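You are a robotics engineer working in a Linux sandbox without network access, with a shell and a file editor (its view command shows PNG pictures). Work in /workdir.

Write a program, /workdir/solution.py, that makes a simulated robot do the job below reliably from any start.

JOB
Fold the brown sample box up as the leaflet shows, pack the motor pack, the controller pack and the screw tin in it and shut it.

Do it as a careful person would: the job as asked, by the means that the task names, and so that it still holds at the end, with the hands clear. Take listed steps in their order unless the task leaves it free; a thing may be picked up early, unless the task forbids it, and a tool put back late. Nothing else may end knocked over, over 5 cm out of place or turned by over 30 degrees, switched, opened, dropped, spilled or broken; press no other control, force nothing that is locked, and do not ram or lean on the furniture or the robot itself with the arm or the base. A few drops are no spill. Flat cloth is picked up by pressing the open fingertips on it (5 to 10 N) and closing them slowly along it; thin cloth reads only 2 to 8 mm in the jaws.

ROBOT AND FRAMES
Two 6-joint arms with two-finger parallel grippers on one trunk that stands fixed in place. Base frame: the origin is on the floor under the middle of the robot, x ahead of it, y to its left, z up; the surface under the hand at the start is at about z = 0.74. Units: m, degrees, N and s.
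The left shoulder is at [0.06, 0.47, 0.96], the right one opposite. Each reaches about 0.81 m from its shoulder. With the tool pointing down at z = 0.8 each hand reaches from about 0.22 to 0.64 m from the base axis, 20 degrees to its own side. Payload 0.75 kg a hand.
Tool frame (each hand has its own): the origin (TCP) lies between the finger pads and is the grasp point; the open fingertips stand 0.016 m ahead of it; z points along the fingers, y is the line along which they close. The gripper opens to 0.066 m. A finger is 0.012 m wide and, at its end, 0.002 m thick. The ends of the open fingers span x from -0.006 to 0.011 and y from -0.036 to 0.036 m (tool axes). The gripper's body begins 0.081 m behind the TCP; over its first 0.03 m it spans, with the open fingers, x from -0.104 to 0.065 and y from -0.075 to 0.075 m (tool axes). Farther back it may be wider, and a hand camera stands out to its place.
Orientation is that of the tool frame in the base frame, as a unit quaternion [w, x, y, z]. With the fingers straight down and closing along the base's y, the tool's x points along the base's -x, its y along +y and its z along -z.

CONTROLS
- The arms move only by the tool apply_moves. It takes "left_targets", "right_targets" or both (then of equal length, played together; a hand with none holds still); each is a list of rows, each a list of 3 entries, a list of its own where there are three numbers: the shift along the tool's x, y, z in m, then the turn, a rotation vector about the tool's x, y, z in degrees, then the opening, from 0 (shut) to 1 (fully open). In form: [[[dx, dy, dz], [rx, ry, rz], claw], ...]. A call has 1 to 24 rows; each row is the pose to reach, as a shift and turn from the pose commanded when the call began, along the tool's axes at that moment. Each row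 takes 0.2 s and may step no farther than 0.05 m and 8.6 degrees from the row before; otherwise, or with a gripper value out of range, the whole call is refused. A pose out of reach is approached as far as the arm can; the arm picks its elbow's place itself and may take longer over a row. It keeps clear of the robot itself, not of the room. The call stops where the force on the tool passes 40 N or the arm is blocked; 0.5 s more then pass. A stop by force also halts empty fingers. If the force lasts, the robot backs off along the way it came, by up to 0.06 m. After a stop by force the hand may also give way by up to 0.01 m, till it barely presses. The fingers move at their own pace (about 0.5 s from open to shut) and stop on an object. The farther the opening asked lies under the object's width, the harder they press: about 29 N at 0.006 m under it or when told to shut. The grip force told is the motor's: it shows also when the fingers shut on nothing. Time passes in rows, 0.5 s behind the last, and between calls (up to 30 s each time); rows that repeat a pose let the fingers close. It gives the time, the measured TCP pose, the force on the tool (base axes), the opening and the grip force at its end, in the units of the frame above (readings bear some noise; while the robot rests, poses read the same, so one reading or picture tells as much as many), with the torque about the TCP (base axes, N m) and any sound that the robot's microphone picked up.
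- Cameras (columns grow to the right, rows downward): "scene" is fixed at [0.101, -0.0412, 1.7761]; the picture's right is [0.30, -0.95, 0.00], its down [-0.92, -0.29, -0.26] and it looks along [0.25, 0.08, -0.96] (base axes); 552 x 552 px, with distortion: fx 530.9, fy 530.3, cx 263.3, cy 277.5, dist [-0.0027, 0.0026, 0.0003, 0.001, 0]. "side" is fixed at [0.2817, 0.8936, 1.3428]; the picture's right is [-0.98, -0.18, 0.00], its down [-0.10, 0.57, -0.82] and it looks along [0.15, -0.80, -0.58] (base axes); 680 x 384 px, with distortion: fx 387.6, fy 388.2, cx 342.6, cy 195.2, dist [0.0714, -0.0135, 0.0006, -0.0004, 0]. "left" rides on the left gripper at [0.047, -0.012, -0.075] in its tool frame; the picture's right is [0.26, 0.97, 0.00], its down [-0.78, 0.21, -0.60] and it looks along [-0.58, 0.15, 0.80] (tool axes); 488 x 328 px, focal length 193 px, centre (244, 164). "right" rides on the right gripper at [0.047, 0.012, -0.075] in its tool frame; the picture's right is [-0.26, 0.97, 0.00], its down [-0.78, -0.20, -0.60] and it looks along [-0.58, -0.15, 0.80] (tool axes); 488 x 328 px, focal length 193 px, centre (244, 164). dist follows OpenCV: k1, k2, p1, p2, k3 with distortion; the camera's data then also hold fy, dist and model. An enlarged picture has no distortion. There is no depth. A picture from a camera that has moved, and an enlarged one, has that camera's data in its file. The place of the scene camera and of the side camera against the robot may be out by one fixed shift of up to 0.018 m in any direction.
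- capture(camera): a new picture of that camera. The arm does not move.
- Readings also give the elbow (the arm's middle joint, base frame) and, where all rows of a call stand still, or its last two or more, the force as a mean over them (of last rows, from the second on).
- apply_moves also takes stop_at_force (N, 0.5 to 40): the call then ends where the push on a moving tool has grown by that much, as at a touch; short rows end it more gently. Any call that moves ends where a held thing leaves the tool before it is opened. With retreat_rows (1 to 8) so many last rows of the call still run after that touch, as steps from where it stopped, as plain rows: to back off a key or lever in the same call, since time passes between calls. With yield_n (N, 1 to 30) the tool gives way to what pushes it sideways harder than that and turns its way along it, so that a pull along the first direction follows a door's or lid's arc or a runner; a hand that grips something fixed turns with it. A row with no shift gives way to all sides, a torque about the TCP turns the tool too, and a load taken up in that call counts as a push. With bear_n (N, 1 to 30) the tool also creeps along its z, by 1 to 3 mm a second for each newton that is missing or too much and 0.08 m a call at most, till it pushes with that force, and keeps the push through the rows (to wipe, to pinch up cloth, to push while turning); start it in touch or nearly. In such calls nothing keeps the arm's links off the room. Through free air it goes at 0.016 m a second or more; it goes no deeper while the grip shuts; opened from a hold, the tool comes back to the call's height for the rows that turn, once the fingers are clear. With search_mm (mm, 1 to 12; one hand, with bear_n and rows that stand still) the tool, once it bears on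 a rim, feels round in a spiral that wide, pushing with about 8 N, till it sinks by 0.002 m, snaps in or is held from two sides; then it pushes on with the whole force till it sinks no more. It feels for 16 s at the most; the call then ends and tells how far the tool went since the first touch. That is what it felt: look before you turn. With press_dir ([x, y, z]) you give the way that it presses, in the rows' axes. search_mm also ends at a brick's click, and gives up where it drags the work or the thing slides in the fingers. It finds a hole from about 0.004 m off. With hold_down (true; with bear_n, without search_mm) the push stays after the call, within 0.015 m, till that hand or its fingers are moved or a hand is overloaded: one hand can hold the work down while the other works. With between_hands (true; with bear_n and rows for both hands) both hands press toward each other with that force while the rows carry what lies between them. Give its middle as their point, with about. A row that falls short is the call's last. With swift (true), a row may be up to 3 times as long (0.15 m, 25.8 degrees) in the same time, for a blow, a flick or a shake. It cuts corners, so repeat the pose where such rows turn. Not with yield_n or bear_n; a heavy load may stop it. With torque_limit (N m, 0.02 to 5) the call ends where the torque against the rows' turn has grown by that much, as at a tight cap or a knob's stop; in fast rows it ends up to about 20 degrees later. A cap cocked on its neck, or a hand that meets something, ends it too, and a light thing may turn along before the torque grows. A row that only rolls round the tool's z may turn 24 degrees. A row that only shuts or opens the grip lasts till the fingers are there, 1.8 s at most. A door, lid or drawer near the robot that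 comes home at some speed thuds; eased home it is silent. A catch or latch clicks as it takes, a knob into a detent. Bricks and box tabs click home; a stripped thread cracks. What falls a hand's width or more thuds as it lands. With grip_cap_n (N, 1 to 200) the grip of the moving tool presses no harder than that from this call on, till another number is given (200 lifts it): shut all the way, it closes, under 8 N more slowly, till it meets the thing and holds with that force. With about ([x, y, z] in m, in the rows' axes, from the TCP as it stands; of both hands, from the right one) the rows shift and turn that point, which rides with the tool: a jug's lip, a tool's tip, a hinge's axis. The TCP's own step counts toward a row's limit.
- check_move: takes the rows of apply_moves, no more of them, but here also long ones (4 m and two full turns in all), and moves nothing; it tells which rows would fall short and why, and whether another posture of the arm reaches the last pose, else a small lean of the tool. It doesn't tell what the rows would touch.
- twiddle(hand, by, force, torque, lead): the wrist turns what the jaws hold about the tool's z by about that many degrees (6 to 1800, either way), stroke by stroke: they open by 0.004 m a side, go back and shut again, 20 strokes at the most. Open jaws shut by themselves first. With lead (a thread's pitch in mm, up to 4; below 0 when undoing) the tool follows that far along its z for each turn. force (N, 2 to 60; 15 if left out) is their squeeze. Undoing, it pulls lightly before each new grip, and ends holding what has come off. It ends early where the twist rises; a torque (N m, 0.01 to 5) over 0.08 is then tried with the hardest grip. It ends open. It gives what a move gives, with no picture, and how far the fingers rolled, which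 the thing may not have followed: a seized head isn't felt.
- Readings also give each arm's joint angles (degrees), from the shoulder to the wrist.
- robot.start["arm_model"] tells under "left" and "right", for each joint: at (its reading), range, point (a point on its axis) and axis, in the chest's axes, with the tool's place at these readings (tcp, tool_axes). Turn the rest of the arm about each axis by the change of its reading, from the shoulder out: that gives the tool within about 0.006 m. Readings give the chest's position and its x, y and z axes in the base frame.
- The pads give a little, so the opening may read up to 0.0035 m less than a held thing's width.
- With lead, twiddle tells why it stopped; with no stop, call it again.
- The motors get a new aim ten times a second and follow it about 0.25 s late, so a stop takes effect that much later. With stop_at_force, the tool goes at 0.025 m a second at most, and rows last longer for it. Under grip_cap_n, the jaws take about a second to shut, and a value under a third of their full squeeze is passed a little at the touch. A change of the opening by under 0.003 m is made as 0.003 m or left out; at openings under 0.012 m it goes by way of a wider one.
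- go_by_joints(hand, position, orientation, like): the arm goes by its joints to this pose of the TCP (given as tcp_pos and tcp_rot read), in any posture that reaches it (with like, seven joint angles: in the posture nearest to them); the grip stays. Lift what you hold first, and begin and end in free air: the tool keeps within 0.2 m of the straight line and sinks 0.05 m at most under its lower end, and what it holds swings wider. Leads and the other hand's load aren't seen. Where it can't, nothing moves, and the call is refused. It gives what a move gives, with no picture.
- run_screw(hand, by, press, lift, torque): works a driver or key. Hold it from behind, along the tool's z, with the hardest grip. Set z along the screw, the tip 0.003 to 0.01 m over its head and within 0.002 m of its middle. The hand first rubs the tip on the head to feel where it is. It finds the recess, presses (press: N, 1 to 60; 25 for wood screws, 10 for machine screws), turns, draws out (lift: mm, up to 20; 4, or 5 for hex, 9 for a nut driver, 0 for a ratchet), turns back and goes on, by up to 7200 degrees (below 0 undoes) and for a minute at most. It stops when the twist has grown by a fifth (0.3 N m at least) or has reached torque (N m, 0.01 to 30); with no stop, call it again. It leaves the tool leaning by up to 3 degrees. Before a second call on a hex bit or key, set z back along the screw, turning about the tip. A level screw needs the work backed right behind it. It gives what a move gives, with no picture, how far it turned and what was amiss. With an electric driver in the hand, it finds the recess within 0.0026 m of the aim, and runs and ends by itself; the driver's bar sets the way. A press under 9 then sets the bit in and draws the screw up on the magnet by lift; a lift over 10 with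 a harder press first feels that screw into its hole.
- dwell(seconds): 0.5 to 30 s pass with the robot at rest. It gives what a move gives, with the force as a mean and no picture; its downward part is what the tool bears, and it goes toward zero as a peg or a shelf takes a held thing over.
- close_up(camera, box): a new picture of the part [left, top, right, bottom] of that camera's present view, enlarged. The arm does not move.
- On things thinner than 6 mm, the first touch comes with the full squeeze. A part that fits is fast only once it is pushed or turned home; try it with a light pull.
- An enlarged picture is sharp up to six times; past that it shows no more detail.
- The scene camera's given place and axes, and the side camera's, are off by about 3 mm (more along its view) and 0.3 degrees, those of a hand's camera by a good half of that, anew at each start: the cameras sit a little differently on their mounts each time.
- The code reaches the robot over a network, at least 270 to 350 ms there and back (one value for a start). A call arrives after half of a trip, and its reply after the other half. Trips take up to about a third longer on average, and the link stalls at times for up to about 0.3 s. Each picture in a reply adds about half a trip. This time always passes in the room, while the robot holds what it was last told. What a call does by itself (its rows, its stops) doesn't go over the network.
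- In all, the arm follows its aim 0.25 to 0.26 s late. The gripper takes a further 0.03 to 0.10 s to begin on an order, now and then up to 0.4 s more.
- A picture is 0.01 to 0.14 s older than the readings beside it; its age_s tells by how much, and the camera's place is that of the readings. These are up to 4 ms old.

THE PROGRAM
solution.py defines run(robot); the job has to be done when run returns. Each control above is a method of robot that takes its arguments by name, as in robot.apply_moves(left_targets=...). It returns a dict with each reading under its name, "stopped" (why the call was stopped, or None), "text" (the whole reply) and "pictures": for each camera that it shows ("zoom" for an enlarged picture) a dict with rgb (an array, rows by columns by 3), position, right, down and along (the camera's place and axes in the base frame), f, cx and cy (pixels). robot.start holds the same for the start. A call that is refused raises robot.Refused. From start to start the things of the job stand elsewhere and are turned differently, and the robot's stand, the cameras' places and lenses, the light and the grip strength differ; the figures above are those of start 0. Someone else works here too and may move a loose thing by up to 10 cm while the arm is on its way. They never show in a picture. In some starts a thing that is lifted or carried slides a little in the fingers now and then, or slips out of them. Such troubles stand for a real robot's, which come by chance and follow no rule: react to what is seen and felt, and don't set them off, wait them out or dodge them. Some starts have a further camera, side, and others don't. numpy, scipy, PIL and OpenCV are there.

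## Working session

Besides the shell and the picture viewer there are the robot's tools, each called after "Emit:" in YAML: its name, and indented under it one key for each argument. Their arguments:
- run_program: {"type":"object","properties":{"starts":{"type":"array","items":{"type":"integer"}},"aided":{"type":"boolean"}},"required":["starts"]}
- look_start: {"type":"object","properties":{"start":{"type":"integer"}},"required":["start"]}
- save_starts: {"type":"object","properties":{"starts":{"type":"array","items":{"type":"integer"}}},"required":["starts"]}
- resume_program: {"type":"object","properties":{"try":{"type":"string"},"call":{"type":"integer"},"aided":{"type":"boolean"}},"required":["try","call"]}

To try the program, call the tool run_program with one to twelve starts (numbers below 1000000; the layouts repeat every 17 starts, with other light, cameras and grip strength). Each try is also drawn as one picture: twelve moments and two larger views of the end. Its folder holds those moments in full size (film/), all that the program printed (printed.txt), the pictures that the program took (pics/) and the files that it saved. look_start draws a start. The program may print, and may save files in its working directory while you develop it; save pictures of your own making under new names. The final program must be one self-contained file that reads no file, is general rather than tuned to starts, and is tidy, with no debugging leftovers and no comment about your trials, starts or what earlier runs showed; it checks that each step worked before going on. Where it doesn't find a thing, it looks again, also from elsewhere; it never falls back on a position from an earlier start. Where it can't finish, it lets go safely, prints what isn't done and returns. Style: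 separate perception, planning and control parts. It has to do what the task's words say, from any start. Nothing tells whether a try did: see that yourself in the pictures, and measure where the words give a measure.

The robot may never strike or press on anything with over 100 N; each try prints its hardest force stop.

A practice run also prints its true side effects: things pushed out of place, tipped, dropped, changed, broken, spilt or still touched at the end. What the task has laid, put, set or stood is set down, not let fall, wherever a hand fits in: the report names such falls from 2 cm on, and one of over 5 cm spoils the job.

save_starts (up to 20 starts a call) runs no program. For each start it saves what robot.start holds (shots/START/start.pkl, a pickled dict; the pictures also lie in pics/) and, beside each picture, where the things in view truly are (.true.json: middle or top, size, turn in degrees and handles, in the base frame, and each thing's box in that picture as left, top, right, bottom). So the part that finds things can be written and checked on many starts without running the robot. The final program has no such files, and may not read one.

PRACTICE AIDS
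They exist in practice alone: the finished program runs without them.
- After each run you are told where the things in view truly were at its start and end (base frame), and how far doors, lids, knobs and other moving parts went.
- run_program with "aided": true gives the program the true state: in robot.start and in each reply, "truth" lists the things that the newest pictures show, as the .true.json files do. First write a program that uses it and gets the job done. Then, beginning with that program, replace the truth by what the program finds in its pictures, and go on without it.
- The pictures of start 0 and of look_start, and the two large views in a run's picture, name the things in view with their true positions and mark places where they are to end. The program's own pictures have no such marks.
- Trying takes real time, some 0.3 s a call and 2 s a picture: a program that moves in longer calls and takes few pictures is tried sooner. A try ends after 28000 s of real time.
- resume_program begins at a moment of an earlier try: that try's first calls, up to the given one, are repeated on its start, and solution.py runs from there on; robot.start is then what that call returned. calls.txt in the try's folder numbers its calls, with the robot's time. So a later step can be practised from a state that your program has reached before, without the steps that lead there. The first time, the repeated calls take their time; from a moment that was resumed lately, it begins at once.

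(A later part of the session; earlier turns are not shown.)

```bash
cd /workdir && cat src/4_planner.py
```

```text
# =============================================================================
# Planning: where the box and the things are to lie, and how the hands get there
# =============================================================================

# A stage of the job: the paths that it needs (one of each list), and the angles that it leaves.
Stage = namedtuple("Stage", "name paths angles")


def plan_stages():
    def ears(hand, end, sign):
        return {f"{side} {end} ear": ear_paths(hand, SIDES[side], sign) for side in SIDES}

    return [
        Stage("far side", {"fold": astride_paths("left", "far side", 0.02, 0.0493, 44)}, {"far side": 75}),
        Stage("near side", {"fold": astride_paths("left", "near side", -0.02, 0.0493, 44)}, {"near side": 75}),
        Stage("back ears", {"hold": hold_paths("right", -0.11), **ears("left", "back", 1)},
              {"far back ear": 75, "near back ear": 75}),
        Stage("front ears", {"hold": hold_paths("left", 0.15), **ears("right", "front", -1)},
              {"far front ear": 75, "near front ear": 75}),
        Stage("front wall", {"fold": astride_paths("right", "inner wall", -0.04, 0.046, 40),
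                             "hold": [side_grip_path("left", -1, 0.03, 25, spin, 10) for spin in (90, -90)],
                             "roll": roll_paths(), "far tab": seat_paths(1)},
              {"front wall": 89, "wall top": 86, "inner wall": 94, "far side": 90, "near side": 90,
               "far front ear": 90, "near front ear": 90}),
        Stage("ears tucked", {"hold": top_press_paths(), **{f"{side} back ear": tuck_paths(SIDES[side])
                                                            for side in SIDES}},
              {"far back ear": 88, "near back ear": 88}),
        Stage("near wing", {"fold": astride_paths("left", "near wing", -0.013, 0.0395, 44)}, {"near wing": 93}),
        Stage("far wing", {"fold": astride_paths("left", "far wing", 0.013, 0.0395, 44)}, {"far wing": 93}),
        Stage("flap", {"fold": astride_paths("left", "flap", 0, 0.0406, 35)}, {"flap": 45}),
        Stage("packing", {name: slot_paths(name) for name in ITEMS}, {}),
        Stage("lid", {"hold": front_grip_paths(), "raise": raise_paths(), "push": lid_push_paths(),
                      "guide": flap_push_paths()}, {"back wall": 90, "lid": 90, "flap": 90}),
    ]


def box_points(place, angles, cell=0.02):
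    return thinned(BoxModel(place, angles).from_flat(RIMS.panel, RIMS.point), cell)


def item_points(name, place):
    rim = item_rim(name)[0]
    return place.to_base(np.vstack([rim, rim * (0.5, 0.5, 1), rim * (1, 1, 0.4)]))


def spread(places, points):
    """Points given in a thing's own frame, for each of the places (rows of x, y, yaw)."""
    origins = np.insert(places[:, :2], 2, TABLE, 1)
    return points @ np.swapaxes(rot_z(places[:, 2]), 1, 2) + origins[:, None]


def passage(start, goal, step=0.02):
    count = int(start.distance(goal) / step) + 2
    return [start.toward(goal, share) for share in np.linspace(0, 1, count)]


class Room:
    """Tells how much room paths leave to the arms' limits and the fixed things.

    Room is in mm; a degree left to a joint counts for two.
    """

    def __init__(self, linkages, table, leaflet):
        self.linkages, self.table, self.leaflet = linkages, table, leaflet

    def clearance(self, points):
        stand = np.maximum(points[..., 0] - STAND_FRONT, points[..., 2] - STAND_TOP)
        return np.minimum(stand + 0.01, self.leaflet.clearance(points)) / MM

    def of_path(self, path, places):
        places = np.array(places, float).reshape(-1, 3)
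        joints, spare = self.linkages[path.hand].solve(spread(places, path.positions),
                                                       rot_z(places[:, 2])[:, None] @ path.turns)
        wraps = (np.abs(np.diff(joints, axis=1)) > 120).any((1, 2))
        room = np.where(wraps, -50, 2 * spare.min(1))
        hopeful = room > -20
        swept = spread(places[hopeful], path.swept)
        on_table = self.table.depth(swept[:, path.swept[:, 2] < 0.008]).min(1, initial=1) / MM + 15
        room[hopeful] = np.minimum.reduce([room[hopeful], self.clearance(swept).min(1), on_table])
        return room

    def of_box(self, angles, places):
        points = spread(np.array(places), box_points(Place(0, 0, 0), angles) - TABLE * UP)
        tall = points[:, points[0, :, 2] > STAND_UNDER - 0.005]
        base = spread(np.array(places), np.insert(PANELS["base"].outline, 2, 0, 1))
        return np.minimum.reduce([self.leaflet.clearance(points).min(1) / MM + 5,
                                  self.clearance(tall).min(1, initial=99), self.table.depth(base).min(1) / MM + 15])

    def choose(self, paths, places):
        """The first path that has good room at all the places, else the one with the most."""
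        rooms = [self.of_path(path, places).min() - 0.5 * k for k, path in enumerate(paths)]
        best = int(np.argmax(np.minimum(rooms, 16)))
        if rooms[best] + 0.5 * best < 0:
            raise Trouble("no hand has room to work there")
        return paths[best]


class BoxPlanner:
    """Chooses where the box lies in each stage, with as few moves as the room allows."""

    MOVE = 1.5
    BEST = Place(0.39, 0.02, -5)

    def __init__(self, room, stages):
        self.room, self.stages = room, stages
        self.shapes = [{}]
        for stage in stages:
            self.shapes.append(self.shapes[-1] | stage.angles)
        self.drags, self.carries = drag_paths(), {side: carry_paths(side) for side in SIDES}
        self.spots = np.array(list(product(np.arange(0.35, 0.481, 0.01), np.arange(-0.1, 0.29, 0.02))))
        self.grid = np.array([(*spot, yaw) for spot in self.spots for yaw in range(-25, 21, 5)])
        self.least = np.zeros(len(stages) + 1)
        self.grid_costs = self.costs(self.grid, 0, learn=True)

    def stage_room(self, index, places):
        room = self.room.of_box(self.shapes[index], places)
        for paths in self.stages[index].paths.values():
            best = np.full(len(places), -99.0)
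            for k, path in enumerate(paths):
                open_ = (room > 0) & (best < 25)
                if open_.any():
                    best[open_] = np.maximum(best[open_], self.room.of_path(path, places[open_]) - k // 2)
            room = np.minimum(room, best)
        return room

    def costs(self, places, first, learn=False):
        """For each stage from `first` on: the cost of the rest of the job, begun at the places."""
        odd = np.linalg.norm((places - self.BEST) * (1, 0.6, 0.002), axis=1)
        costs, ahead = {}, np.zeros(len(places))
        for index in range(len(self.stages) - 1, first - 1, -1):
            room = self.stage_room(index, places)
            own = (np.maximum(22 - room, 0) / 12)**2 + odd + np.where(room < 3, 50, 0)
            costs[index] = ahead = own + np.minimum(ahead, self.least[index + 1] + self.MOVE)
            if learn:
                self.least[index] = ahead.min()
        return costs

    def movers(self, index):
        """The paths by which the box can be moved before a stage."""
        raised_sides = [side for side in ("near", "far") if f"{side} side" in self.shapes[index]]
        return [path for side in raised_sides for path in self.carries[side]] or self.drags

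    def next_place(self, index, place):
        """Where to do a stage, and the path by which to move the box there (None to stay)."""
        staying = self.costs(np.array([place]), index)[index][0]
        if index == 0:
            places = np.insert(self.spots, 2, place.yaw, 1)
            costs = self.costs(places, 0)[0]
        else:
            places, costs = self.grid, self.grid_costs[index]
        costs = costs + self.MOVE + 2 * np.hypot(*(places[:, :2] - place[:2]).T)
        for k in np.argsort(costs)[:60]:
            if costs[k] >= staying:
                break
            steps = passage(place, Place(*places[k]))
            room = self.room.of_box(self.shapes[index], steps)
            if room.min() >= min(room[0] - 1, 8):
                try:
                    return steps[-1], self.room.choose(self.movers(index), steps)
                except Trouble:
                    continue
        return place, None

    def needed_area(self, index, place, last):
        """Low points that the box and the hands sweep from one stage to another."""
        points = []
        for k in range(index, last + 1):
            goal = self.next_place(k, place)[0]
            points += [box_points(step, self.shapes[k]) for step in passage(place, goal, 0.03)]
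            place = goal
            if self.stages[k].name != "packing":
                points += [place.to_base(paths[0].swept) for paths in self.stages[k].paths.values()]
        points = np.vstack(points)
        return thinned(points[points[:, 2] < TABLE + 0.04, :2], 0.01)


# One move of a thing: the path, and its frame's places on the way.
Transfer = namedtuple("Transfer", "path steps")


class ItemPlanner:
    """Plans how a thing gets into its slot, or out of the way."""

    def __init__(self, room):
        self.room = room
        self.spots = np.array(list(product(np.arange(0.25, 0.66, 0.015), np.arange(-0.45, 0.15, 0.015))))
        self.spots = self.spots[room.table.depth(self.spots) > 0.045]
        self.spots = self.spots[room.leaflet.clearance(np.insert(self.spots, 2, TABLE, 1)) > 0.06]

    def clear_of(self, path, places, obstacles):
        """The room of a path, counting the loose things round it, too."""
        places = np.array(places).reshape(-1, 3)
        gaps = obstacles.query(spread(places, path.swept), distance_upper_bound=0.03)[0].min(1)
        return np.minimum(self.room.of_path(path, places), 2 * gaps / MM - 10)

    def grasps(self, name, place, obstacles, tilts):
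        """(cost, path, place of the path's frame) for the grasps that there is room for."""
        starts = [place._replace(yaw=place.yaw + spin) for spin in range(0, 360, ITEMS[name].period)]
        for hand, tilt in product(HANDS, tilts):
            path = grasp_path(hand, tilt)
            for start, room in zip(starts, self.clear_of(path, starts, obstacles)):
                if room > 4:
                    yield abs(tilt) / 20 + max(20 - room, 0) / 8 + (hand == "left"), path, start

    def first_possible(self, options):
        for _, path, start, goal in sorted(options, key=lambda option: option[0])[:80]:
            turn = wrap(goal.yaw - start.yaw)
            for yaw in (turn, turn - 360 * np.sign(turn)):
                steps = passage(start, goal._replace(yaw=start.yaw + yaw))
                poses = np.array(steps)
                joints = self.room.linkages[path.hand].solve(
                    spread(poses, path.positions), rot_z(poses[:, 2])[:, None] @ path.turns)[0]
                if self.room.of_path(path, steps).min() > 2 and np.abs(np.diff(joints, axis=0)).max() < 60:
                    return Transfer(path, steps)
        return None

    def into_box(self, name, place, box, obstacles):
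        slot = box.to_base((*SLOTS[name], 0))
        goals = [Place(*slot[:2], box.yaw + spin) for spin in (90, -90)]
        return self.first_possible([
            (cost + abs(wrap(goal.yaw - start.yaw)) / 120 + max(20 - room, 0) / 8, path, start, goal)
            for cost, path, start in self.grasps(name, place, obstacles, (0, 10, -10, 20, -20))
            for goal, room in zip(goals, self.room.of_path(path, goals)) if room > 3])

    def spot_costs(self, name, place, area, others):
        """Prefers near spots that are outside the area and easy for the right hand."""
        shoulder = self.room.linkages["right"].shoulder[:2]
        free = cKDTree(area).query(self.spots)[0] - item_radius(name)
        apart = np.min([np.hypot(*(self.spots - other[:2]).T) for other in others] + [free * 0 + 1], 0)
        return (np.where(free < 0.012, 20, 0) + 60 * np.maximum(0.035 - free, 0)
                + np.where(apart < 0.075, 99, 0) + 30 * np.maximum(0.11 - apart, 0)
                + 30 * np.maximum(np.hypot(*(self.spots - shoulder).T) - 0.57, 0)
                + 30 * np.maximum(0.3 - self.spots[:, 0], 0) + 2 * np.hypot(*(self.spots - place[:2]).T))

    def aside(self, name, place, area, others, box_area, obstacles):
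        """A grasp that takes a thing out of an area, or at least to an easier spot."""
        costs = self.spot_costs(name, place, area, others)
        costs[cKDTree(box_area).query(self.spots)[0] < item_radius(name) + 0.01] = 99
        order = np.argsort(costs)
        order = order[costs[order] < 90]
        options, best = [], {}
        for cost, path, start in self.grasps(name, place, obstacles, (0, 10, -10, 20, -20, 35, -35)):
            if cost < best.get(path, (99,))[0]:
                best[path] = cost, start
        for path, (cost, start) in best.items():
            for turn in (0, 45, -45, 90, -90):
                goals = np.insert(self.spots[order], 2, start.yaw + turn, 1)
                for k in np.flatnonzero(self.room.of_path(path, goals) > 10)[:3]:
                    if self.clear_of(path, goals[k], obstacles)[0] > 4:
                        options.append((cost + costs[order[k]] + abs(turn) / 120, path, start, Place(*goals[k])))
        return self.first_possible(options)

    def nudge(self, name, place, area, obstacles):
        """Slides a thing that no hand can grasp toward the right hand's easy reach."""
        free, options = cKDTree(area), []
        for heading, length in product(range(0, 360, 20), (0.04, 0.07, 0.1)):
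            goal = Place(place.x + length * cos(heading), place.y + length * sin(heading), place.yaw)
            outlines = np.array([step.to_base(item_rim(name)[0])[:, :2] for step in passage(place, goal, 0.01)])
            gaps = free.query(outlines)[0].min(1)
            if gaps[1:].min() > min(gaps[0] - 0.002, 0.008) and self.room.table.depth(vec(*goal)) > 0.03:
                cost = 30 * (max(0.3 - goal.x, 0) + max(np.hypot(goal.x - 0.06, goal.y + 0.47) - 0.55, 0)) + length
                options.append((cost, goal))
        moves = []
        for hand, tilt in product(HANDS, (0, 20, 35, -20, -35)):
            path = nudge_path(hand, tilt, ITEMS[name].height)
            starts = [place._replace(yaw=yaw) for yaw in range(0, 360, 20)]
            for start, room in zip(starts, self.clear_of(path, starts, obstacles)):
                moves += [(cost + abs(tilt) / 60 + max(20 - room, 0) / 8, path, start, goal._replace(yaw=start.yaw))
                          for cost, goal in sorted(options)[:4] if room > 4]
        return self.first_possible(moves)


def plan_route(linkage, start, goal, clearance):
    """Ways from one pose to another through free air, with the wrist turning as its joints allow.

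    `clearance` gives the room in mm that points have.
    """
    ends = [linkage.solve(w.position, w.turn)[0] for w in (start, goal)]
    count = int(max(np.abs(ends[1] - ends[0]).max() / 10, np.linalg.norm(goal.position - start.position) / 0.03)) + 2
    shares = np.linspace(0, 1, count)[:, None]
    by_joints, turns = linkage.pose(ends[0] + shares * (ends[1] - ends[0]))
    claws = np.interp(shares[:, 0], (0, 1), (start.claw, goal.claw))
    bulge = np.minimum(3 * np.minimum(shares, 1 - shares), 1)
    best = (-np.inf, None)
    for rise, back, line in product((0, 0.03, 0.06, 0.1, 0.15), (0, 0.06, 0.12), (True, False)):
        positions = start.position + shares * (goal.position - start.position) if line else by_joints
        positions = positions + bulge * vec(-back, 0, 0) + rise * UP
        joints, spare = linkage.solve(positions, turns)
        if spare[1:-1].min(initial=9) < 1 or np.abs(np.diff(joints, axis=0)).max() > 45:
            continue
        room = clearance(np.array([gripper_points(*pose) for pose in zip(positions, turns, claws)])).min(1)
        if rise and min(spare[0], spare[-1]) < 1:
            continue
        score = min(room.min(), 20) - 30 * rise - 20 * back - (not line)
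        if score > best[0]:
            best = (score, [Way(*pose, np.zeros(3), goal.at) for pose in zip(positions, turns, claws)])
        if room.min() >= 20:
            break
    if best[0] < -8:
        raise Trouble("no free route for the hand")
    return best[1] + [goal]
```

```bash
cd /workdir && cat src/5_control.py
```

```text
# =============================================================================
# Control
# =============================================================================

PARKS = {"left": way((0.26, 0.6, 1.02), DOWN, FULL), "right": way((0.26, -0.5, 1.02), DOWN, FULL)}
NO_CAP = 200
Row = namedtuple("Row", "position turn joints sense way")


class Arm:
    """One arm: turns true poses and forces into the commands that its soft joints need."""

    STIFFNESS = np.radians([120, 220, 140, 80, 80, 20])
    FRICTION = vec(0.25, 0.15, 0.4, 0.1, 0.14, 0.3)
    FRICTION_PER_LOAD = vec(0, 0.055, 0, 0, 0, 0)
    DROOP_PER_LOAD = vec(0, 0.115, 0.115, 0, 0, 0)

    def __init__(self, start, hand):
        self.linkage = Linkage(start, hand)
        self.misalignment = Misalignment(self.linkage)
        self.joints = self.linkage.from_readings(start[hand + "_joint angles"])
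        self.sense = np.zeros(6)
        self.claw, self.push, self.at = FULL, np.zeros(3), TIP
        self.commanded = self.linkage.pose(self.joints)
        self.in_doubt = True

    def aim(self):
        """The true pose that the arm was last sent to."""
        return Way(*self.linkage.pose(self.misalignment.true_joints(self.joints)), self.claw, self.push, self.at)

    def lead(self, joints, sense, push, at):
        """How far the command has to be ahead of the joints: for friction, weight and the push."""
        tcp, turn, points, axes = self.linkage.chain(joints)
        load = self.linkage.weight_torques(joints)
        levers = np.cross(axes, (tcp + apply(turn, at))[..., None, :] - points)
        return ((self.FRICTION + self.FRICTION_PER_LOAD * np.abs(load)) * sense
                - self.DROOP_PER_LOAD * load + apply(levers, push) / self.STIFFNESS)

    def rows(self, ways, step, turn_step):
        """Commands that lead through the ways in steps no longer than those given."""
        fine, last = [], self.aim()
        for goal in ways:
            turned = to_rotvec(last.turn.T @ goal.turn)
            count = max(np.linalg.norm(goal.position - last.position) / step, np.linalg.norm(turned) / turn_step,
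                        np.linalg.norm(goal.push - last.push) / 4, 1)
            for share in np.linspace(0, 1, int(np.ceil(count - 1e-3)) + 1)[1:]:
                fine.append(Way(last.position + share * (goal.position - last.position),
                                last.turn @ from_rotvec(share * turned), last.claw + share * (goal.claw - last.claw),
                                last.push + share * (goal.push - last.push), goal.at))
            last = goal
        positions, turns, _, pushes, ats = (np.array(column) for column in zip(*fine))
        true_joints, spare = self.linkage.solve(positions, turns)
        joints = self.misalignment.motor_joints(true_joints)
        moves = np.diff(np.vstack([self.joints, joints]), axis=0)
        if spare.min() < -3.9 or np.abs(moves).max() > 60:
            raise Trouble("a pose is out of the arm's reach")
        senses = [self.sense]
        for move in moves:
            senses.append(np.clip(senses[-1] + move / 0.08, -1, 1))
        senses = np.array(senses[1:])
        commands = self.linkage.pose(joints + self.lead(joints, senses, pushes, ats))
        return self.within_limits([Row(*row) for row in zip(*commands, joints, senses, fine)])

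    def within_limits(self, rows):
        result, (position, turn) = [], self.commanded
        for row in rows:
            shift, turned = row.position - position, to_rotvec(turn.T @ row.turn)
            count = int(max(np.linalg.norm(shift) / 0.0495, np.linalg.norm(turned) / 8.5)) + 1
            result += [row._replace(position=position + shift * k / count, turn=turn @ from_rotvec(turned * k / count))
                       for k in range(1, count + 1)]
            position, turn = row.position, row.turn
        return result

    def targets(self, rows):
        position, turn = self.commanded
        return [[((row.position - position) @ turn).tolist(), to_rotvec(turn.T @ row.turn).tolist(),
                 float(np.clip(row.way.claw / FULL, 0, 1))] for row in rows]

    def sent_to(self, row):
        self.commanded, self.joints, self.sense = (row.position, row.turn), row.joints, row.sense
        self.claw, self.push, self.at = row.way[2:]

    def halted_at(self, joints):
        self.joints, self.in_doubt = joints, True
        self.commanded = self.linkage.pose(joints + self.lead(joints, self.sense, self.push, self.at))

    def rests_at(self, position, turn):
        """Corrects the belief about the command by where the free arm has come to rest."""
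        lead = self.lead(self.joints, self.sense, self.push, self.at)
        expected, expected_turn = self.linkage.pose(self.linkage.solve(*self.commanded)[0] - lead)
        self.commanded = (self.commanded[0] + 0.8 * (position - expected),
                          from_rotvec(0.8 * to_rotvec(turn @ expected_turn.T)) @ self.commanded[1])


class Rig:
    """Both arms, and the calls to the robot."""

    def __init__(self, robot):
        self.robot, self.readings = robot, robot.start
        self.arms = {hand: Arm(robot.start, hand) for hand in HANDS}
        self.heard = ""

    def call(self, name, **arguments):
        try:
            reply = getattr(self.robot, name)(**arguments)
        except self.robot.Refused as refusal:
            raise Trouble(f"the robot refused a call: {refusal}") from None
        if "left_tcp_pos" in reply:
            self.readings = reply
        self.heard += "".join(line for line in reply["text"].splitlines() if line.startswith("heard"))
        dev_call(self, name, reply)  # DEV
        return reply

    def read_pose(self, hand):
        w, x, y, z = self.readings[hand + "_tcp_rot"]
        return vec(*self.readings[hand + "_tcp_pos"]), Rotation.from_quat([x, y, z, w]).as_matrix()

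    def read_joints(self, hand):
        return self.arms[hand].linkage.from_readings(self.readings[hand + "_joint angles"])

    def opening(self, hand):
        return self.readings[hand + "_opening"]

    def true_point(self, hand, at):
        """Where a point of the tool truly is."""
        arm, joints, (position, turn) = self.arms[hand], self.read_joints(hand), self.read_pose(hand)
        read, read_turn = arm.linkage.pose(joints)
        true, true_turn = arm.linkage.pose(arm.misalignment.true_joints(joints))
        return position + true - read + true_turn @ read_turn.T @ turn @ at

    def lag(self, hand):
        """From where the hand was sent to where it is."""
        aim = self.arms[hand].aim()
        return self.true_point(hand, aim.at) - aim.position - aim.turn @ aim.at

    def move(self, legs, step=0.025, turn_step=6, hold=0, cap=None):
        """Moves one hand or both along ways. Returns False if a held thing got away."""
        rows = {hand: self.arms[hand].rows(ways, step, turn_step) for hand, ways in legs.items()}
        count = max(map(len, rows.values())) + hold
        rows = {hand: own + own[-1:] * (count - len(own)) for hand, own in rows.items()}
        options = {"grip_cap_n": cap} if cap else {}
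        for first in range(0, count, 24):
            parts = {hand: own[first:first + 24] for hand, own in rows.items()}
            targets = {hand + "_targets": self.arms[hand].targets(part) for hand, part in parts.items()}
            stopped = self.call("apply_moves", **targets, **options)["stopped"]
            for hand, part in parts.items():
                self.arms[hand].sent_to(part[-1])
                if stopped:
                    self.arms[hand].halted_at(self.read_joints(hand))
            dev_moved(self, parts, stopped)  # DEV
            if stopped and "held thing" in stopped:
                return False
            if stopped:
                raise Trouble(f"a move was stopped: {stopped}")
        return True

    def settle(self, hand):
        self.arms[hand].rests_at(*self.read_pose(hand))

    def jump(self, hand, goal):
        """Goes by the joints, after which the arm's posture and command are known for sure."""
        arm = self.arms[hand]
        joints = arm.misalignment.motor_joints(arm.linkage.solve(goal.position, goal.turn)[0])
        position, turn = arm.linkage.pose(joints)
        x, y, z, w = Rotation.from_matrix(turn).as_quat().tolist()
        self.call("go_by_joints", hand=hand, position=position.tolist(), orientation=[w, x, y, z],
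                  like=arm.linkage.to_readings(joints))
        arm.sent_to(Row(position, turn, joints, np.zeros(6), raised(goal, 0, claw=arm.claw)))
        arm.in_doubt = False

    def travel(self, hand, goal, clearance):
        """Goes through free air to above the goal, and down to it."""
        arm = self.arms[hand]
        start, above = (raised(w, max(0, TABLE + 0.1 - w.position[2])) for w in (arm.aim(), goal))
        if arm.in_doubt:
            self.move({hand: [start]})
            self.jump(hand, start)
        route = plan_route(arm.linkage, start, above, clearance)
        self.move({hand: route}, step=0.045, turn_step=8, cap=NO_CAP)
        if np.abs(self.read_joints(hand) - arm.joints).max() > 20:
            self.jump(hand, above)
        self.settle(hand)
        if above.position[2] > goal.position[2] + 0.002:
            self.move({hand: [goal]})
            self.settle(hand)

    def withdraw(self, hand):
        """Lets go of whatever the hand bears on or holds, and lifts it clear."""
        aim = self.arms[hand].aim()
        if aim.position[2] < TABLE + 0.2:
            loose = raised(aim, 0, claw=min(FULL, self.opening(hand) + 0.016))
            self.move({hand: [loose] * 3 + [raised(loose, max(0.04, TABLE + 0.11 - aim.position[2]))]}, step=0.015)


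class Eyes:
    """Takes pictures and gives them their cameras' true places."""

    def __init__(self, rig):
        self.rig = rig
        self.scene_data = rig.robot.start["pictures"]["scene"]
        self.scene_error = np.zeros(6)
        self.whites = {}

    def take(self, camera, box=None):
        if box is None:
            data = self.rig.call("capture", camera=camera)["pictures"][camera]
        else:
            data = self.rig.call("close_up", camera=camera, box=box)["pictures"]["zoom"]
        return Picture(data, self.whites.get(camera))

    def scene(self):
        picture = self.take("scene")
        self.whites.setdefault("scene", picture.white)
        return picture.moved(self.scene_error)

    def close_up(self, points, margin=0.03):
        """The part of the scene camera's view that holds the points."""
        whole = Picture(self.scene_data, np.ones(3)).moved(self.scene_error)
        pixels, border = whole.project(points), margin / whole.pixel_size(points).mean()
        half = min(np.ptp(pixels, axis=0).max() / 2 + border, whole.size.min() / 2)
        middle = np.clip((pixels.min(0) + pixels.max(0)) / 2, half, whole.size - half)
        return self.take("scene", np.r_[middle - half, middle + half].tolist()).moved(self.scene_error)

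    def from_hand(self, hand):
        picture = self.take(hand)
        error = self.rig.arms[hand].misalignment.camera_error(self.rig.read_joints(hand), picture.position)
        return picture.moved(error)


class Folder:
    """Folds up a panel that lies on the table, with one hand astride its crease."""

    def __init__(self, job, path):
        self.job, self.rig, self.path, self.hand = job, job.rig, path, path.hand
        self.foot = self.roll = 0

    def move(self, ways, **options):
        return self.rig.move({self.hand: placed(self.job.box, ways)}, **options)

    def way(self, roll, gap, **more):
        return self.path.way(self.foot, roll, gap, **more)

    def inset_for(self, angle):
        """How far inside the crease to stand, so that the outer finger just clears the panel."""
        if angle < 6:
            return self.path.first_inset
        return min(0.026, FULL - self.path.length * cos(angle) - 0.006)

    def true_foot(self):
        point = self.rig.true_point(self.hand, fingertip(-self.path.flip, self.rig.opening(self.hand)))
        return ((self.job.box.to_own(point) - self.path.hinge) @ self.path.frame)[0]

    def hover(self, angle):
        self.foot = -self.inset_for(angle)
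        self.job.travel(self.hand, placed(self.job.box, [self.way(0, FULL, lift=0.008)])[0])

    def stand(self, inset, roll, press):
        self.foot, self.roll = -inset, roll
        self.move([self.way(roll, FULL, lift=0.005)], step=0.012)
        self.move([self.way(roll, FULL), self.way(roll, FULL, press=press)], step=0.004)

    def release(self):
        """Opens and rolls back, with the inner fingertip staying on its spot."""
        gap, before = self.rig.opening(self.hand), self.true_foot()
        count = max(3, int((FULL - gap) / 0.0045))
        self.move([self.way(self.roll, gap, press=9)]
                  + [self.way(self.roll * (1 - k / count), min(FULL, gap + max(0.004, (FULL - gap) * (k + 1) / count)),
                              press=9) for k in range(count)] + [self.way(0, FULL, press=9)], turn_step=6.5)
        self.foot += self.true_foot() - before
        self.move([self.way(0, FULL), self.way(0, FULL, lift=0.004)], step=0.004)

    def lift(self):
        """Pinches the flat panel by its edge and rolls it up. Returns the angle to expect, or None."""
        inset, length, press = self.path.first_inset, self.path.length, 23
        self.stand(inset, -2, press)
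        claw = inset + length - 0.014
        self.move([self.way(-2, inset + length - 0.001, claw=claw, press=press)], hold=5, cap=8)
        gap = self.rig.opening(self.hand)
        arc = self.path.lift_arc(gap + 0.0005 - length) if gap > claw + 0.003 else []
        if arc:
            self.move([self.way(roll, gap, claw=claw, press=press) for roll in (-2.7, -3.3, -3.3)]
                      + [self.way(roll, width, claw=claw, press=press, pull=6)
                         for roll, width, _ in [(-3.1, gap, 0)] + arc], turn_step=3.2)
            self.roll, self.foot = arc[-1][0], self.true_foot()
        held = bool(arc) and self.rig.opening(self.hand) > claw + 0.002
        self.release()
        return springs_back_to(arc[-1][2]) if held else None

    def turn(self, angle, goal):
        """Bends the raised panel on toward the goal. Returns the angle to expect."""
        inset, press = self.inset_for(max(angle, 6)), 20
        self.stand(inset, 0, press)
        arc = self.path.turn_arc(inset, angle)
        self.roll, gap, reached = arc[-1]
        steep = reached - self.roll >= 50
        claw = gap - (0.003 if steep else 0.009)
        self.move([self.way(roll, width, claw=claw, press=press, pull=pull)
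                   for roll, width, pull in [(0, arc[0][1], 0)] * 4 + [(*point[:2], 3) for point in arc]],
                  turn_step=4, cap=6)
        if steep:
            arc, reached = self.path.overfold_arc(inset, reached, self.roll, claw, goal)
            self.roll = arc[-1][0]
            self.move([self.way(roll, width, claw=arc[-1][1] - 0.003 if k >= len(arc) - 2 else width,
                                press=press, pull=3) for k, (roll, width) in enumerate(arc)],
                      turn_step=5, hold=4, cap=16)
        self.release()
        return springs_back_to(reached)

    def flatten(self):
        """Lays a standing panel right over, so that it springs back to the upright only."""
        self.stand(self.path.length + 0.01, 22, 20)
        self.move([self.way(22, gap, press=20, pull=3) for gap in np.linspace(0.0625, 0.028, 9)]
                  + [self.way(roll, 0.028, press=20) for roll in np.linspace(22, 5, 6)], hold=2, cap=20)
        self.move([self.way(22, 0.028, press=9)], turn_step=5)
        self.move([self.way(22, gap, press=9) for gap in np.linspace(0.033, FULL, 7)]
                  + [self.way(22, FULL), self.way(22, FULL, lift=0.004)])
        return 93
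```

```bash
cd /workdir && cat src/6_job.py
```

```text
# =============================================================================
# The job
# =============================================================================


class Job:
    """Does the stages in the leaflet's order, and checks each before the next."""

    ATTEMPTS = 4

    def __init__(self, robot):
        self.rig = Rig(robot)
        self.eyes = Eyes(self.rig)
        self.stages = plan_stages()
        self.done = 0
        self.box = self.room = self.box_planner = self.item_planner = None
        self.angles = dict.fromkeys(PANELS, 0.0)
        self.items, self.packed = {}, []

    def run(self):
        if self.room is None:
            self.survey()
        works = [lambda stage: self.fold_side(stage)] * 2 + [self.fold_ears] * 2 + [
            self.roll_front_wall, self.tuck_ears, self.fold_wing, self.fold_wing, self.fold_flap, self.pack, self.shut]
        while self.done < len(self.stages):
            dev_checkpoint(self)  # DEV
            stage = self.stages[self.done]
            for attempt in range(1, self.ATTEMPTS + 1):
                try:
                    self.make_room()
                    works[self.done](stage)
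                    break
                except Trouble as trouble:
                    print(f"{stage.name}, attempt {attempt}: {trouble}")
                    self.clear_hands()
                    if attempt == self.ATTEMPTS:
                        raise
                    self.look()
            self.done += 1
        self.clear_hands()

    # ------------------------------------------------------------- looking

    def survey(self):
        """Finds everything, and calibrates the cameras and arms on the flat blank."""
        for hand in HANDS:
            self.rig.jump(hand, PARKS[hand])
        for _ in range(3):
            scene = self.eyes.scene()
            score, self.box = search_box(scene, Place(0.4, 0.15, 0), {}, 0.35, 66)
            leaflet = find_leaflet(scene)
            if score > 0.4 and leaflet:
                break
        else:
            raise Trouble("the blank and the leaflet are not both in sight")
        linkages = {hand: arm.linkage for hand, arm in self.rig.arms.items()}
        self.room = Room(linkages, TableTop([scene]), leaflet)
        views = self.calibrate()
        scene = self.eyes.scene()
        self.room = Room(linkages, TableTop([scene] + views), find_leaflet(scene) or leaflet)
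        self.box_planner, self.item_planner = BoxPlanner(self.room, self.stages), ItemPlanner(self.room)
        self.look()
        self.find_items(list(ITEMS))

    def calibrate(self):
        """Returns the hands' pictures, which also show how far the table extends."""
        misalignments = {hand: arm.misalignment for hand, arm in self.rig.arms.items()}
        for shift in (0, 0.03):
            before, views = self.eyes.close_up(box_corners(self.box, {})), []
            for hand in HANDS:
                for view in calibration_views(hand, self.box, shift):
                    if self.room.of_path(Path(hand, view=[view]), [(0, 0, 0)])[0] > 0:
                        self.travel(hand, placed(Place(0, 0, 0), [view])[0])
                        views.append((hand, self.rig.read_joints(hand), self.eyes.take(hand)))
                self.park(hand)
            after = self.eyes.close_up(box_corners(self.box, {}))
            places = [fit_box([(picture, 1e-6, 1e-6)], search_box(picture, self.box, {}, 0.12, 30)[1], {}).place
                      for picture in (before, after)]
            self.box = places[1]
            if places[0].distance(places[1]) > 0.003:
                continue
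            box, scene_error, used = calibrate([after], views, misalignments, self.box)
            if min(used[hand] for hand in HANDS) >= 4:
                self.box, self.eyes.scene_error = box, scene_error
                for hand in HANDS:
                    self.eyes.whites[hand] = np.median([view[2].white for view in views if view[0] == hand], 0)
                return [picture.moved(misalignments[hand].camera_error(joints, picture.position))
                        for hand, joints, picture in views]
        raise Trouble("the hands' cameras do not see the blank well enough")

    def look(self, hand=None, creases=(), **expected):
        """Measures the box's place and the named creases again."""
        self.angles.update(expected.get("angles", {}))
        views = [(self.eyes.close_up(box_corners(self.box, self.angles)), 0.0002, 0.0002)]
        if hand:
            views.append((self.eyes.from_hand(hand), 0.003, 0.012))
        dev_angles(self)  # DEV
        fit = fit_box(views, self.box, self.angles, reaches=(0.02, 0.012, 0.006, 0.003, 0.002))
        if fit.matched < max(40, 0.6 * fit.expected):
            scene = self.eyes.scene()
            place = search_box(scene, self.box, self.angles, 0.14, 36)[1]
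            views[0] = (self.eyes.close_up(box_corners(place, self.angles)), 0.0002, 0.0002)
            fit = fit_box(views, place, self.angles)
            if fit.matched < max(40, 0.5 * fit.expected):
                dev_looked(self, views, fit, creases)  # DEV
                raise Trouble("the box is not to be seen as it should be")
        dev_looked(self, views, fit, creases)  # DEV
        self.box = fit.place

    def find_items(self, names):
        """Searches for things with the scene camera, and then from above with a hand's."""
        def pictures():
            yield self.eyes.scene()
            yield self.eyes.close_up(vec((0.2, -0.36, TABLE), (0.66, 0.14, TABLE), (0.2, 0.14, TABLE), (0.66, -0.36, TABLE)))
            for x, y in ((0.3, -0.1), (0.42, -0.28), (0.48, -0.06)):
                self.travel("right", way((x, y, TABLE + 0.2), DOWN, FULL))
                yield self.eyes.from_hand("right")

        missing = list(names)
        for picture in pictures():
            covers = [self.room.leaflet.corners()] + [item_points(name, place) for name, place in self.items.items()
                                                      if name not in missing]
            for hidden in (BoxModel(self.box, self.angles).panel_corners(), []):
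                for name, (score, place) in search_items(picture, missing, self.room.table, covers + hidden).items():
                    if score > 0.58:
                        self.items[name] = place
                        covers.append(item_points(name, place))
                        missing.remove(name)
                if not missing:
                    dev_items(self)  # DEV
                    return
        raise Trouble(f"the {' and the '.join(missing)} cannot be found")

    def check_items(self):
        """Makes sure that the things still lie where they were seen last."""
        self.park("right")
        scene, moved = self.eyes.scene(), []
        for name, place in self.items.items():
            if name not in self.packed and scene.shows(item_points(name, place), 10).all():
                score, self.items[name] = fit_item(scene, name, place, span=0.005, turn=8)
                if score < 0.55:
                    moved.append(name)
        if moved:
            self.park("left")
            self.find_items(moved)

    # -------------------------------------------------------------- moving

    def obstacles(self, but=None, height=0.007):
        points = np.vstack([box_points(self.box, self.angles, 0.008), [(0, 0, 9)]]
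                           + [item_points(name, place) for name, place in self.items.items() if name != but])
        return cKDTree(points[points[:, 2] > TABLE + height])

    def travel(self, hand, goal):
        loose = self.obstacles()
        other = cKDTree(gripper_points(*self.rig.arms[HANDS[hand == "left"]].aim()[:3]))

        def clearance(points):
            gaps = np.minimum(loose.query(points)[0] - 0.005, other.query(points)[0] - 0.02)
            return np.minimum(self.room.clearance(points), gaps / MM)

        self.rig.travel(hand, goal, clearance)

    def park(self, hand):
        if np.linalg.norm(self.rig.arms[hand].aim().position - PARKS[hand].position) > 0.05:
            self.travel(hand, PARKS[hand])

    def clear_hands(self):
        for step, hand in product((self.rig.withdraw, self.park), HANDS[::-1]):
            try:
                step(hand)
            except Trouble as trouble:
                print(f"the {hand} hand is not clear: {trouble}")

    def follow(self, path, *legs, **options):
        ways = [w for leg in legs for w in path.legs[leg]]
        return self.rig.move({path.hand: placed(self.box, ways)}, **options)

    def approach(self, paths, held=False):
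        """Brings a hand to the start of its work. A box that is not held may have been moved meanwhile."""
        for _ in range(3):
            path, before = self.room.choose(paths, [self.box]), self.box
            hover = placed(self.box, path.legs["hover"])
            self.travel(path.hand, hover[0])
            if not held:
                self.look(path.hand)
            if before.distance(self.box) < 0.015:
                if len(hover) > 1 or before.distance(self.box) > 0.002:
                    self.follow(path, "hover")
                return path
        raise Trouble("the box keeps moving")

    def pinch(self, path, cap):
        """Closes on a wall from above."""
        self.follow(path, "grip", hold=1, cap=NO_CAP)
        self.follow(path, "shut", cap=cap)
        if not 0.0008 < self.rig.opening(path.hand) < 0.014:
            raise Trouble("the fingers have missed the card")

    def make_room(self):
        """Puts the things out of the way, and the box where the hands can do this stage."""
        for _ in range(3):
            goal, path = self.box_planner.next_place(self.done, self.box)
            if self.done == 0 or path:
                self.clear_things()
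            if path is None:
                return
            self.move_box(path, goal)

    def move_box(self, path, goal):
        self.park(HANDS[path.hand == "left"])
        self.approach([path])
        if "shut" in path.legs:
            self.pinch(path, 14)
            steps = passage(self.box, goal)
        else:
            self.follow(path, "grip", "hold", step=0.004, hold=1)
            steps = passage(self.box, goal._replace(yaw=self.box.yaw))
        if self.room.of_path(path, steps).min() < -5:
            raise Trouble("the box is out of reach")
        self.rig.move({path.hand: [placed(step, path.legs["hold"])[0] for step in steps]},
                      step=0.012, turn_step=3, hold=1)
        self.box = steps[-1]
        self.follow(path, "leave", step=0.025 if "shut" in path.legs else 0.01)
        self.look(path.hand)

    # ---------------------------------------------------------- the things

    def clear_things(self):
        last = len(self.stages) - 1
        if len(self.packed) == len(ITEMS):
            return
        if self.done:
            self.check_items()
        area = self.box_planner.needed_area(self.done, self.box, last)
        tree = cKDTree(area)
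        for _ in range(12):
            blocking = [name for name, place in self.items.items() if name not in self.packed
                        and tree.query(place.to_base(item_rim(name)[0])[:, :2])[0].min() < 0.01]
            if not blocking:
                return
            blocking.sort(key=lambda name: self.items[name].y)
            self.shift_one(blocking, area)
        raise Trouble("the things cannot be got out of the way")

    def shift_one(self, names, area):
        """Moves the first of the things that can be grasped, else slides one."""
        box_area = box_points(self.box, self.angles, 0.008)[:, :2]
        for name, grasping in product(names, (True,)):
            others = [place for other, place in self.items.items() if other != name]
            transfer = self.item_planner.aside(name, self.items[name], area, others, box_area, self.obstacles(name))
            if transfer and transfer.steps[0].distance(transfer.steps[-1], 0) > 0.015:
                return self.carry(name, transfer, 0)
        for name in names:
            taken = np.vstack([box_area] + [item_points(other, place)[:, :2]
                                            for other, place in self.items.items() if other != name])
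            transfer = self.item_planner.nudge(name, self.items[name], taken, self.obstacles(name))
            if transfer:
                return self.slide(name, transfer)
        raise Trouble(f"no hand can get at the {names[0]}")

    def reach_for(self, name, transfer):
        """Hovers over a thing and looks. Returns the steps, fitted to where it lies, or None if it is gone."""
        path, steps = transfer
        self.park(HANDS[path.hand == "left"])
        self.travel(path.hand, placed(steps[0], path.legs["hover"])[0])
        known = self.items[name]
        score, seen = fit_item(self.eyes.from_hand(path.hand), name, known, turn=15)
        dev_note("reach", name, score, np.subtract(seen, known))  # DEV
        if score < 0.45:
            self.refind(name, path.hand)
            return None
        change = np.subtract(seen, known)
        return [Place(*(step + share * change)) for step, share in zip(steps, np.linspace(1, 0, len(steps)))]

    def refind(self, name, hand):
        self.rig.withdraw(hand)
        self.park(hand)
        self.find_items([name])

    def slide(self, name, transfer):
        path, steps = transfer.path, self.reach_for(name, transfer)
        if steps:
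            self.rig.move({path.hand: placed(steps[0], path.legs["grip"] + path.legs["hold"])}, step=0.006, hold=1)
            self.rig.move({path.hand: [placed(step, path.legs["hold"])[0] for step in steps]}, step=0.01, hold=1)
            self.rig.move({path.hand: placed(steps[-1], path.legs["leave"])}, step=0.01)
            self.refind(name, path.hand)

    def carry(self, name, transfer, floor):
        """Takes a thing, carries it as low as what lies between allows, and sets it down."""
        path, steps = transfer.path, self.reach_for(name, transfer)
        if not steps:
            return False
        hand, grasp, width = path.hand, path.legs["grip"][0], ITEMS[name].width

        def at(step, height, **changes):
            return placed(step, [raised(grasp, height, **changes)])[0]

        self.rig.move({hand: [at(steps[0], 0.03), at(steps[0], 0)]}, step=0.012)
        self.rig.move({hand: [at(steps[0], 0, claw=0)]}, hold=4, cap=14)
        gap = self.rig.opening(hand)
        points = self.obstacles(name, 0).data
        near = [np.linalg.norm(points[:, :2] - step[:2], axis=1) < 0.075 for step in steps]
        heights = [points[close, 2].max(initial=TABLE) - TABLE + 0.012 for close in near]
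        held = (abs(gap - width) < 0.007
                and self.rig.move({hand: [at(step, height, claw=0) for step, height in zip(steps, heights)]}, step=0.02)
                and self.rig.opening(hand) > gap - 0.005)
        if held:
            down = at(steps[-1], floor, claw=0)._replace(push=vec(0, 0, -3))
            held = self.rig.move({hand: [at(steps[-1], floor + 0.01, claw=0), down]}, step=0.008, hold=1)
        dev_note("carried", name, gap, held, self.rig.opening(hand))  # DEV
        if not held:
            self.refind(name, hand)
            return False
        self.rig.move({hand: [down._replace(claw=min(FULL, gap + 0.013))]}, hold=2)
        self.rig.move({hand: [at(steps[-1], 0.07, claw=min(FULL, gap + 0.013))]}, step=0.015)
        expected = steps[-1]._replace(yaw=self.items[name].yaw + steps[-1].yaw - transfer.steps[0].yaw)
        score, self.items[name] = fit_item(self.eyes.from_hand(hand), name, expected, floor, turn=15)
        dev_note("laid", name, score, np.subtract(self.items[name], expected))  # DEV
        if score < 0.4:
            self.refind(name, hand)
        return True

    def lies_packed(self, name):
        """Whether a thing lies in the box, clear of where the wings and the flap go."""
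        x, y, _ = self.box.to_own(self.items[name].to_base(item_rim(name)[0])).T
        return np.abs(x).max() < 0.082 and -0.06 < y.min() and y.max() < 0.069

    def pack(self, _stage):
        self.park("left")
        self.look()
        self.check_items()
        for name in ITEMS:
            for _ in range(7):
                if self.lies_packed(name):
                    break
                transfer = self.item_planner.into_box(name, self.items[name], self.box, self.obstacles(name))
                if transfer:
                    self.carry(name, transfer, CARD)
                else:
                    self.shift_one([name], box_points(self.box, self.angles)[:, :2])
            else:
                raise Trouble(f"the {name} is not in the box")
        self.packed = list(ITEMS)
        self.items = {}

    # ------------------------------------------------------------- folding

    def fold_up(self, paths, enough, goal):
        """Raises a flat panel, stroke by stroke, until it rests at `enough` or more."""
        name = paths[0].name
        self.park(HANDS[paths[0].hand == "left"])
        folder, before = None, None
        for _ in range(7):
            if self.angles[name] >= enough:
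                return folder
            if folder is None or self.rig.arms[folder.hand].in_doubt:
                folder = Folder(self, self.room.choose(paths, [self.box]))
                before = self.box
                folder.hover(self.angles[name])
                self.look(folder.hand)
                if before.distance(self.box) > 0.012:
                    folder = None
                    continue
            angle = folder.lift() if self.angles[name] < 6 else folder.turn(self.angles[name], goal)
            self.look(folder.hand, [name], angles={name: angle or 0})
        raise Trouble(f"the {name} does not stay up")

    def fold_side(self, stage):
        self.fold_up(stage.paths["fold"], 66, 137)

    def fold_wing(self, stage):
        name = stage.name
        folder = self.fold_up(stage.paths["fold"], 70, 170)
        for _ in range(3):
            if self.angles[name] >= 87:
                return
            if folder is None or self.rig.arms[folder.hand].in_doubt:
                folder = Folder(self, self.room.choose(stage.paths["fold"], [self.box]))
                folder.hover(self.angles[name])
                self.look(folder.hand)
            self.look(folder.hand, [name], angles={name: folder.flatten()})
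        if self.angles[name] < 85:
            raise Trouble(f"the {name} does not stay upright")

    def fold_flap(self, stage):
        self.fold_up(stage.paths["fold"], 33, 105)

    def work_on_ears(self, stage, leg, result, enough, **options):
        """One hand holds the box down while the other does each ear that needs it."""
        ears = [name for name in stage.paths if name != "hold"]
        self.park(stage.paths[ears[0]][0].hand) if self.rig.arms[stage.paths[ears[0]][0].hand].in_doubt else None
        holder = self.approach(stage.paths["hold"])
        self.follow(holder, "hold", step=0.005)
        for name in ears:
            for _ in range(2):
                if self.angles[name] < enough:
                    path = self.approach(stage.paths[name])
                    self.follow(path, leg, cap=NO_CAP, **options)
                    self.follow(path, "leave", **options)
                    self.look(path.hand, [name], angles={name: result})
        self.follow(holder, "leave", step=0.012)
        if min(self.angles[name] for name in ears) < enough:
            raise Trouble("an ear does not stay in")

    def fold_ears(self, stage):
        self.work_on_ears(stage, "turn", 75, 60, turn_step=6.6)

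    def tuck_ears(self, stage):
        self.work_on_ears(stage, "sweep", 88, 83, step=0.012)

    def roll_front_wall(self, stage):
        """Raises the front wall, rolls the inner wall in and seats its tabs."""
        if self.angles["front wall"] < 60:
            self.fold_up(stage.paths["fold"], 7, 0)
            self.rig.withdraw("right")
            holder = self.approach(stage.paths["hold"])
            self.pinch(holder, 25)
            self.follow(holder, "hold")
            roll = self.approach(stage.paths["roll"])
            for leg in ("lift", "over", "down", "round"):
                self.follow(roll, leg, step=0.006, turn_step=4)
                if np.linalg.norm(self.rig.lag("right")) > 0.016:
                    raise Trouble("the finger is caught on the front wall")
            self.follow(roll, "pinch", step=0.004, turn_step=3, hold=3)
            self.follow(roll, "leave")
            self.follow(holder, "leave")
            self.park("left")
            self.look("right", ["front wall"], angles=stage.angles)
        self.rig.heard = ""
        for paths in (stage.paths["far tab"], seat_paths(-1), stage.paths["far tab"]):
            seat = self.approach(paths)
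            self.follow(seat, "grip", step=0.01, cap=NO_CAP)
            self.follow(seat, "shut", hold=4)
            for cap in (15, 10, 7, 5, 3):
                self.follow(seat, "press", hold=4, cap=cap)
            self.follow(seat, "leave")
            if self.rig.heard.count("click") >= 2:
                return
        raise Trouble("the tabs have not clicked into their slots")

    # ------------------------------------------------------------- the lid

    def raise_lid(self, stage):
        holder = self.approach(stage.paths["hold"])
        self.pinch(holder, 18)
        self.follow(holder, "hold")
        lifter = self.approach(raise_paths(self.angles["flap"]))
        self.pinch(lifter, 14)
        self.follow(lifter, "swing", "leave", step=0.015, turn_step=5)
        self.follow(holder, "leave")
        self.angles.update({"back wall": 18, "lid": 19})
        self.park("left")
        self.look("right", ["back wall", "lid", "flap"])
        if self.angles["back wall"] + self.angles["lid"] < 22:
            raise Trouble("the lid has not come up")

    def shut(self, stage):
        if self.angles["back wall"] + self.angles["lid"] < 22:
            self.raise_lid(stage)
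        guide = self.approach(flap_push_paths(self.angles["flap"]))
        self.follow(guide, "stop", step=0.008)
        pusher = self.approach(lid_push_paths(self.angles["back wall"], self.angles["lid"]), held=True)

        def both(left, right):
            legs = {"left": pusher.legs.get(left), "right": guide.legs.get(right) if isinstance(right, str) else right}
            self.rig.move({hand: placed(self.box, ways) for hand, ways in legs.items() if ways}, step=0.008, turn_step=4)

        def backing(*forces):
            return [guide.legs["stop"][0]._replace(push=vec(0, force, 0)) for force in forces]

        both("up", None)
        both("wall", backing(*np.linspace(0, 3, 16)))
        both("wings", backing(4))
        both("slack", backing(0))
        both(None, "over")
        self.look("right", ["lid"], angles={"back wall": 90, "lid": 69})
        if self.angles["lid"] < 58:
            raise Trouble("the lid has not come over")
        for leg in ("meet", "bend", "enter", "lower"):
            both(leg, leg)
        both(None, "top")
        both("home", "home")
        both("leave", None)
        both(None, "leave")
        self.angles.update(stage.angles)
        self.park("left")
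        self.look("right", ["lid", "flap"])
        if self.angles["lid"] < 86:
            raise Trouble("the lid is not down")


def run(robot):
    job = Job(robot)
    job = dev_start(job, robot)  # DEV
    try:
        job.run()
    except Trouble as trouble:
        if job.room is not None:
            job.clear_hands()
        print(f"Stopped: {trouble}. Not done: {', '.join(stage.name for stage in job.stages[job.done:])}.")
    else:
        print("The box is folded, packed and shut.")
    dev_end(job)  # DEV
```

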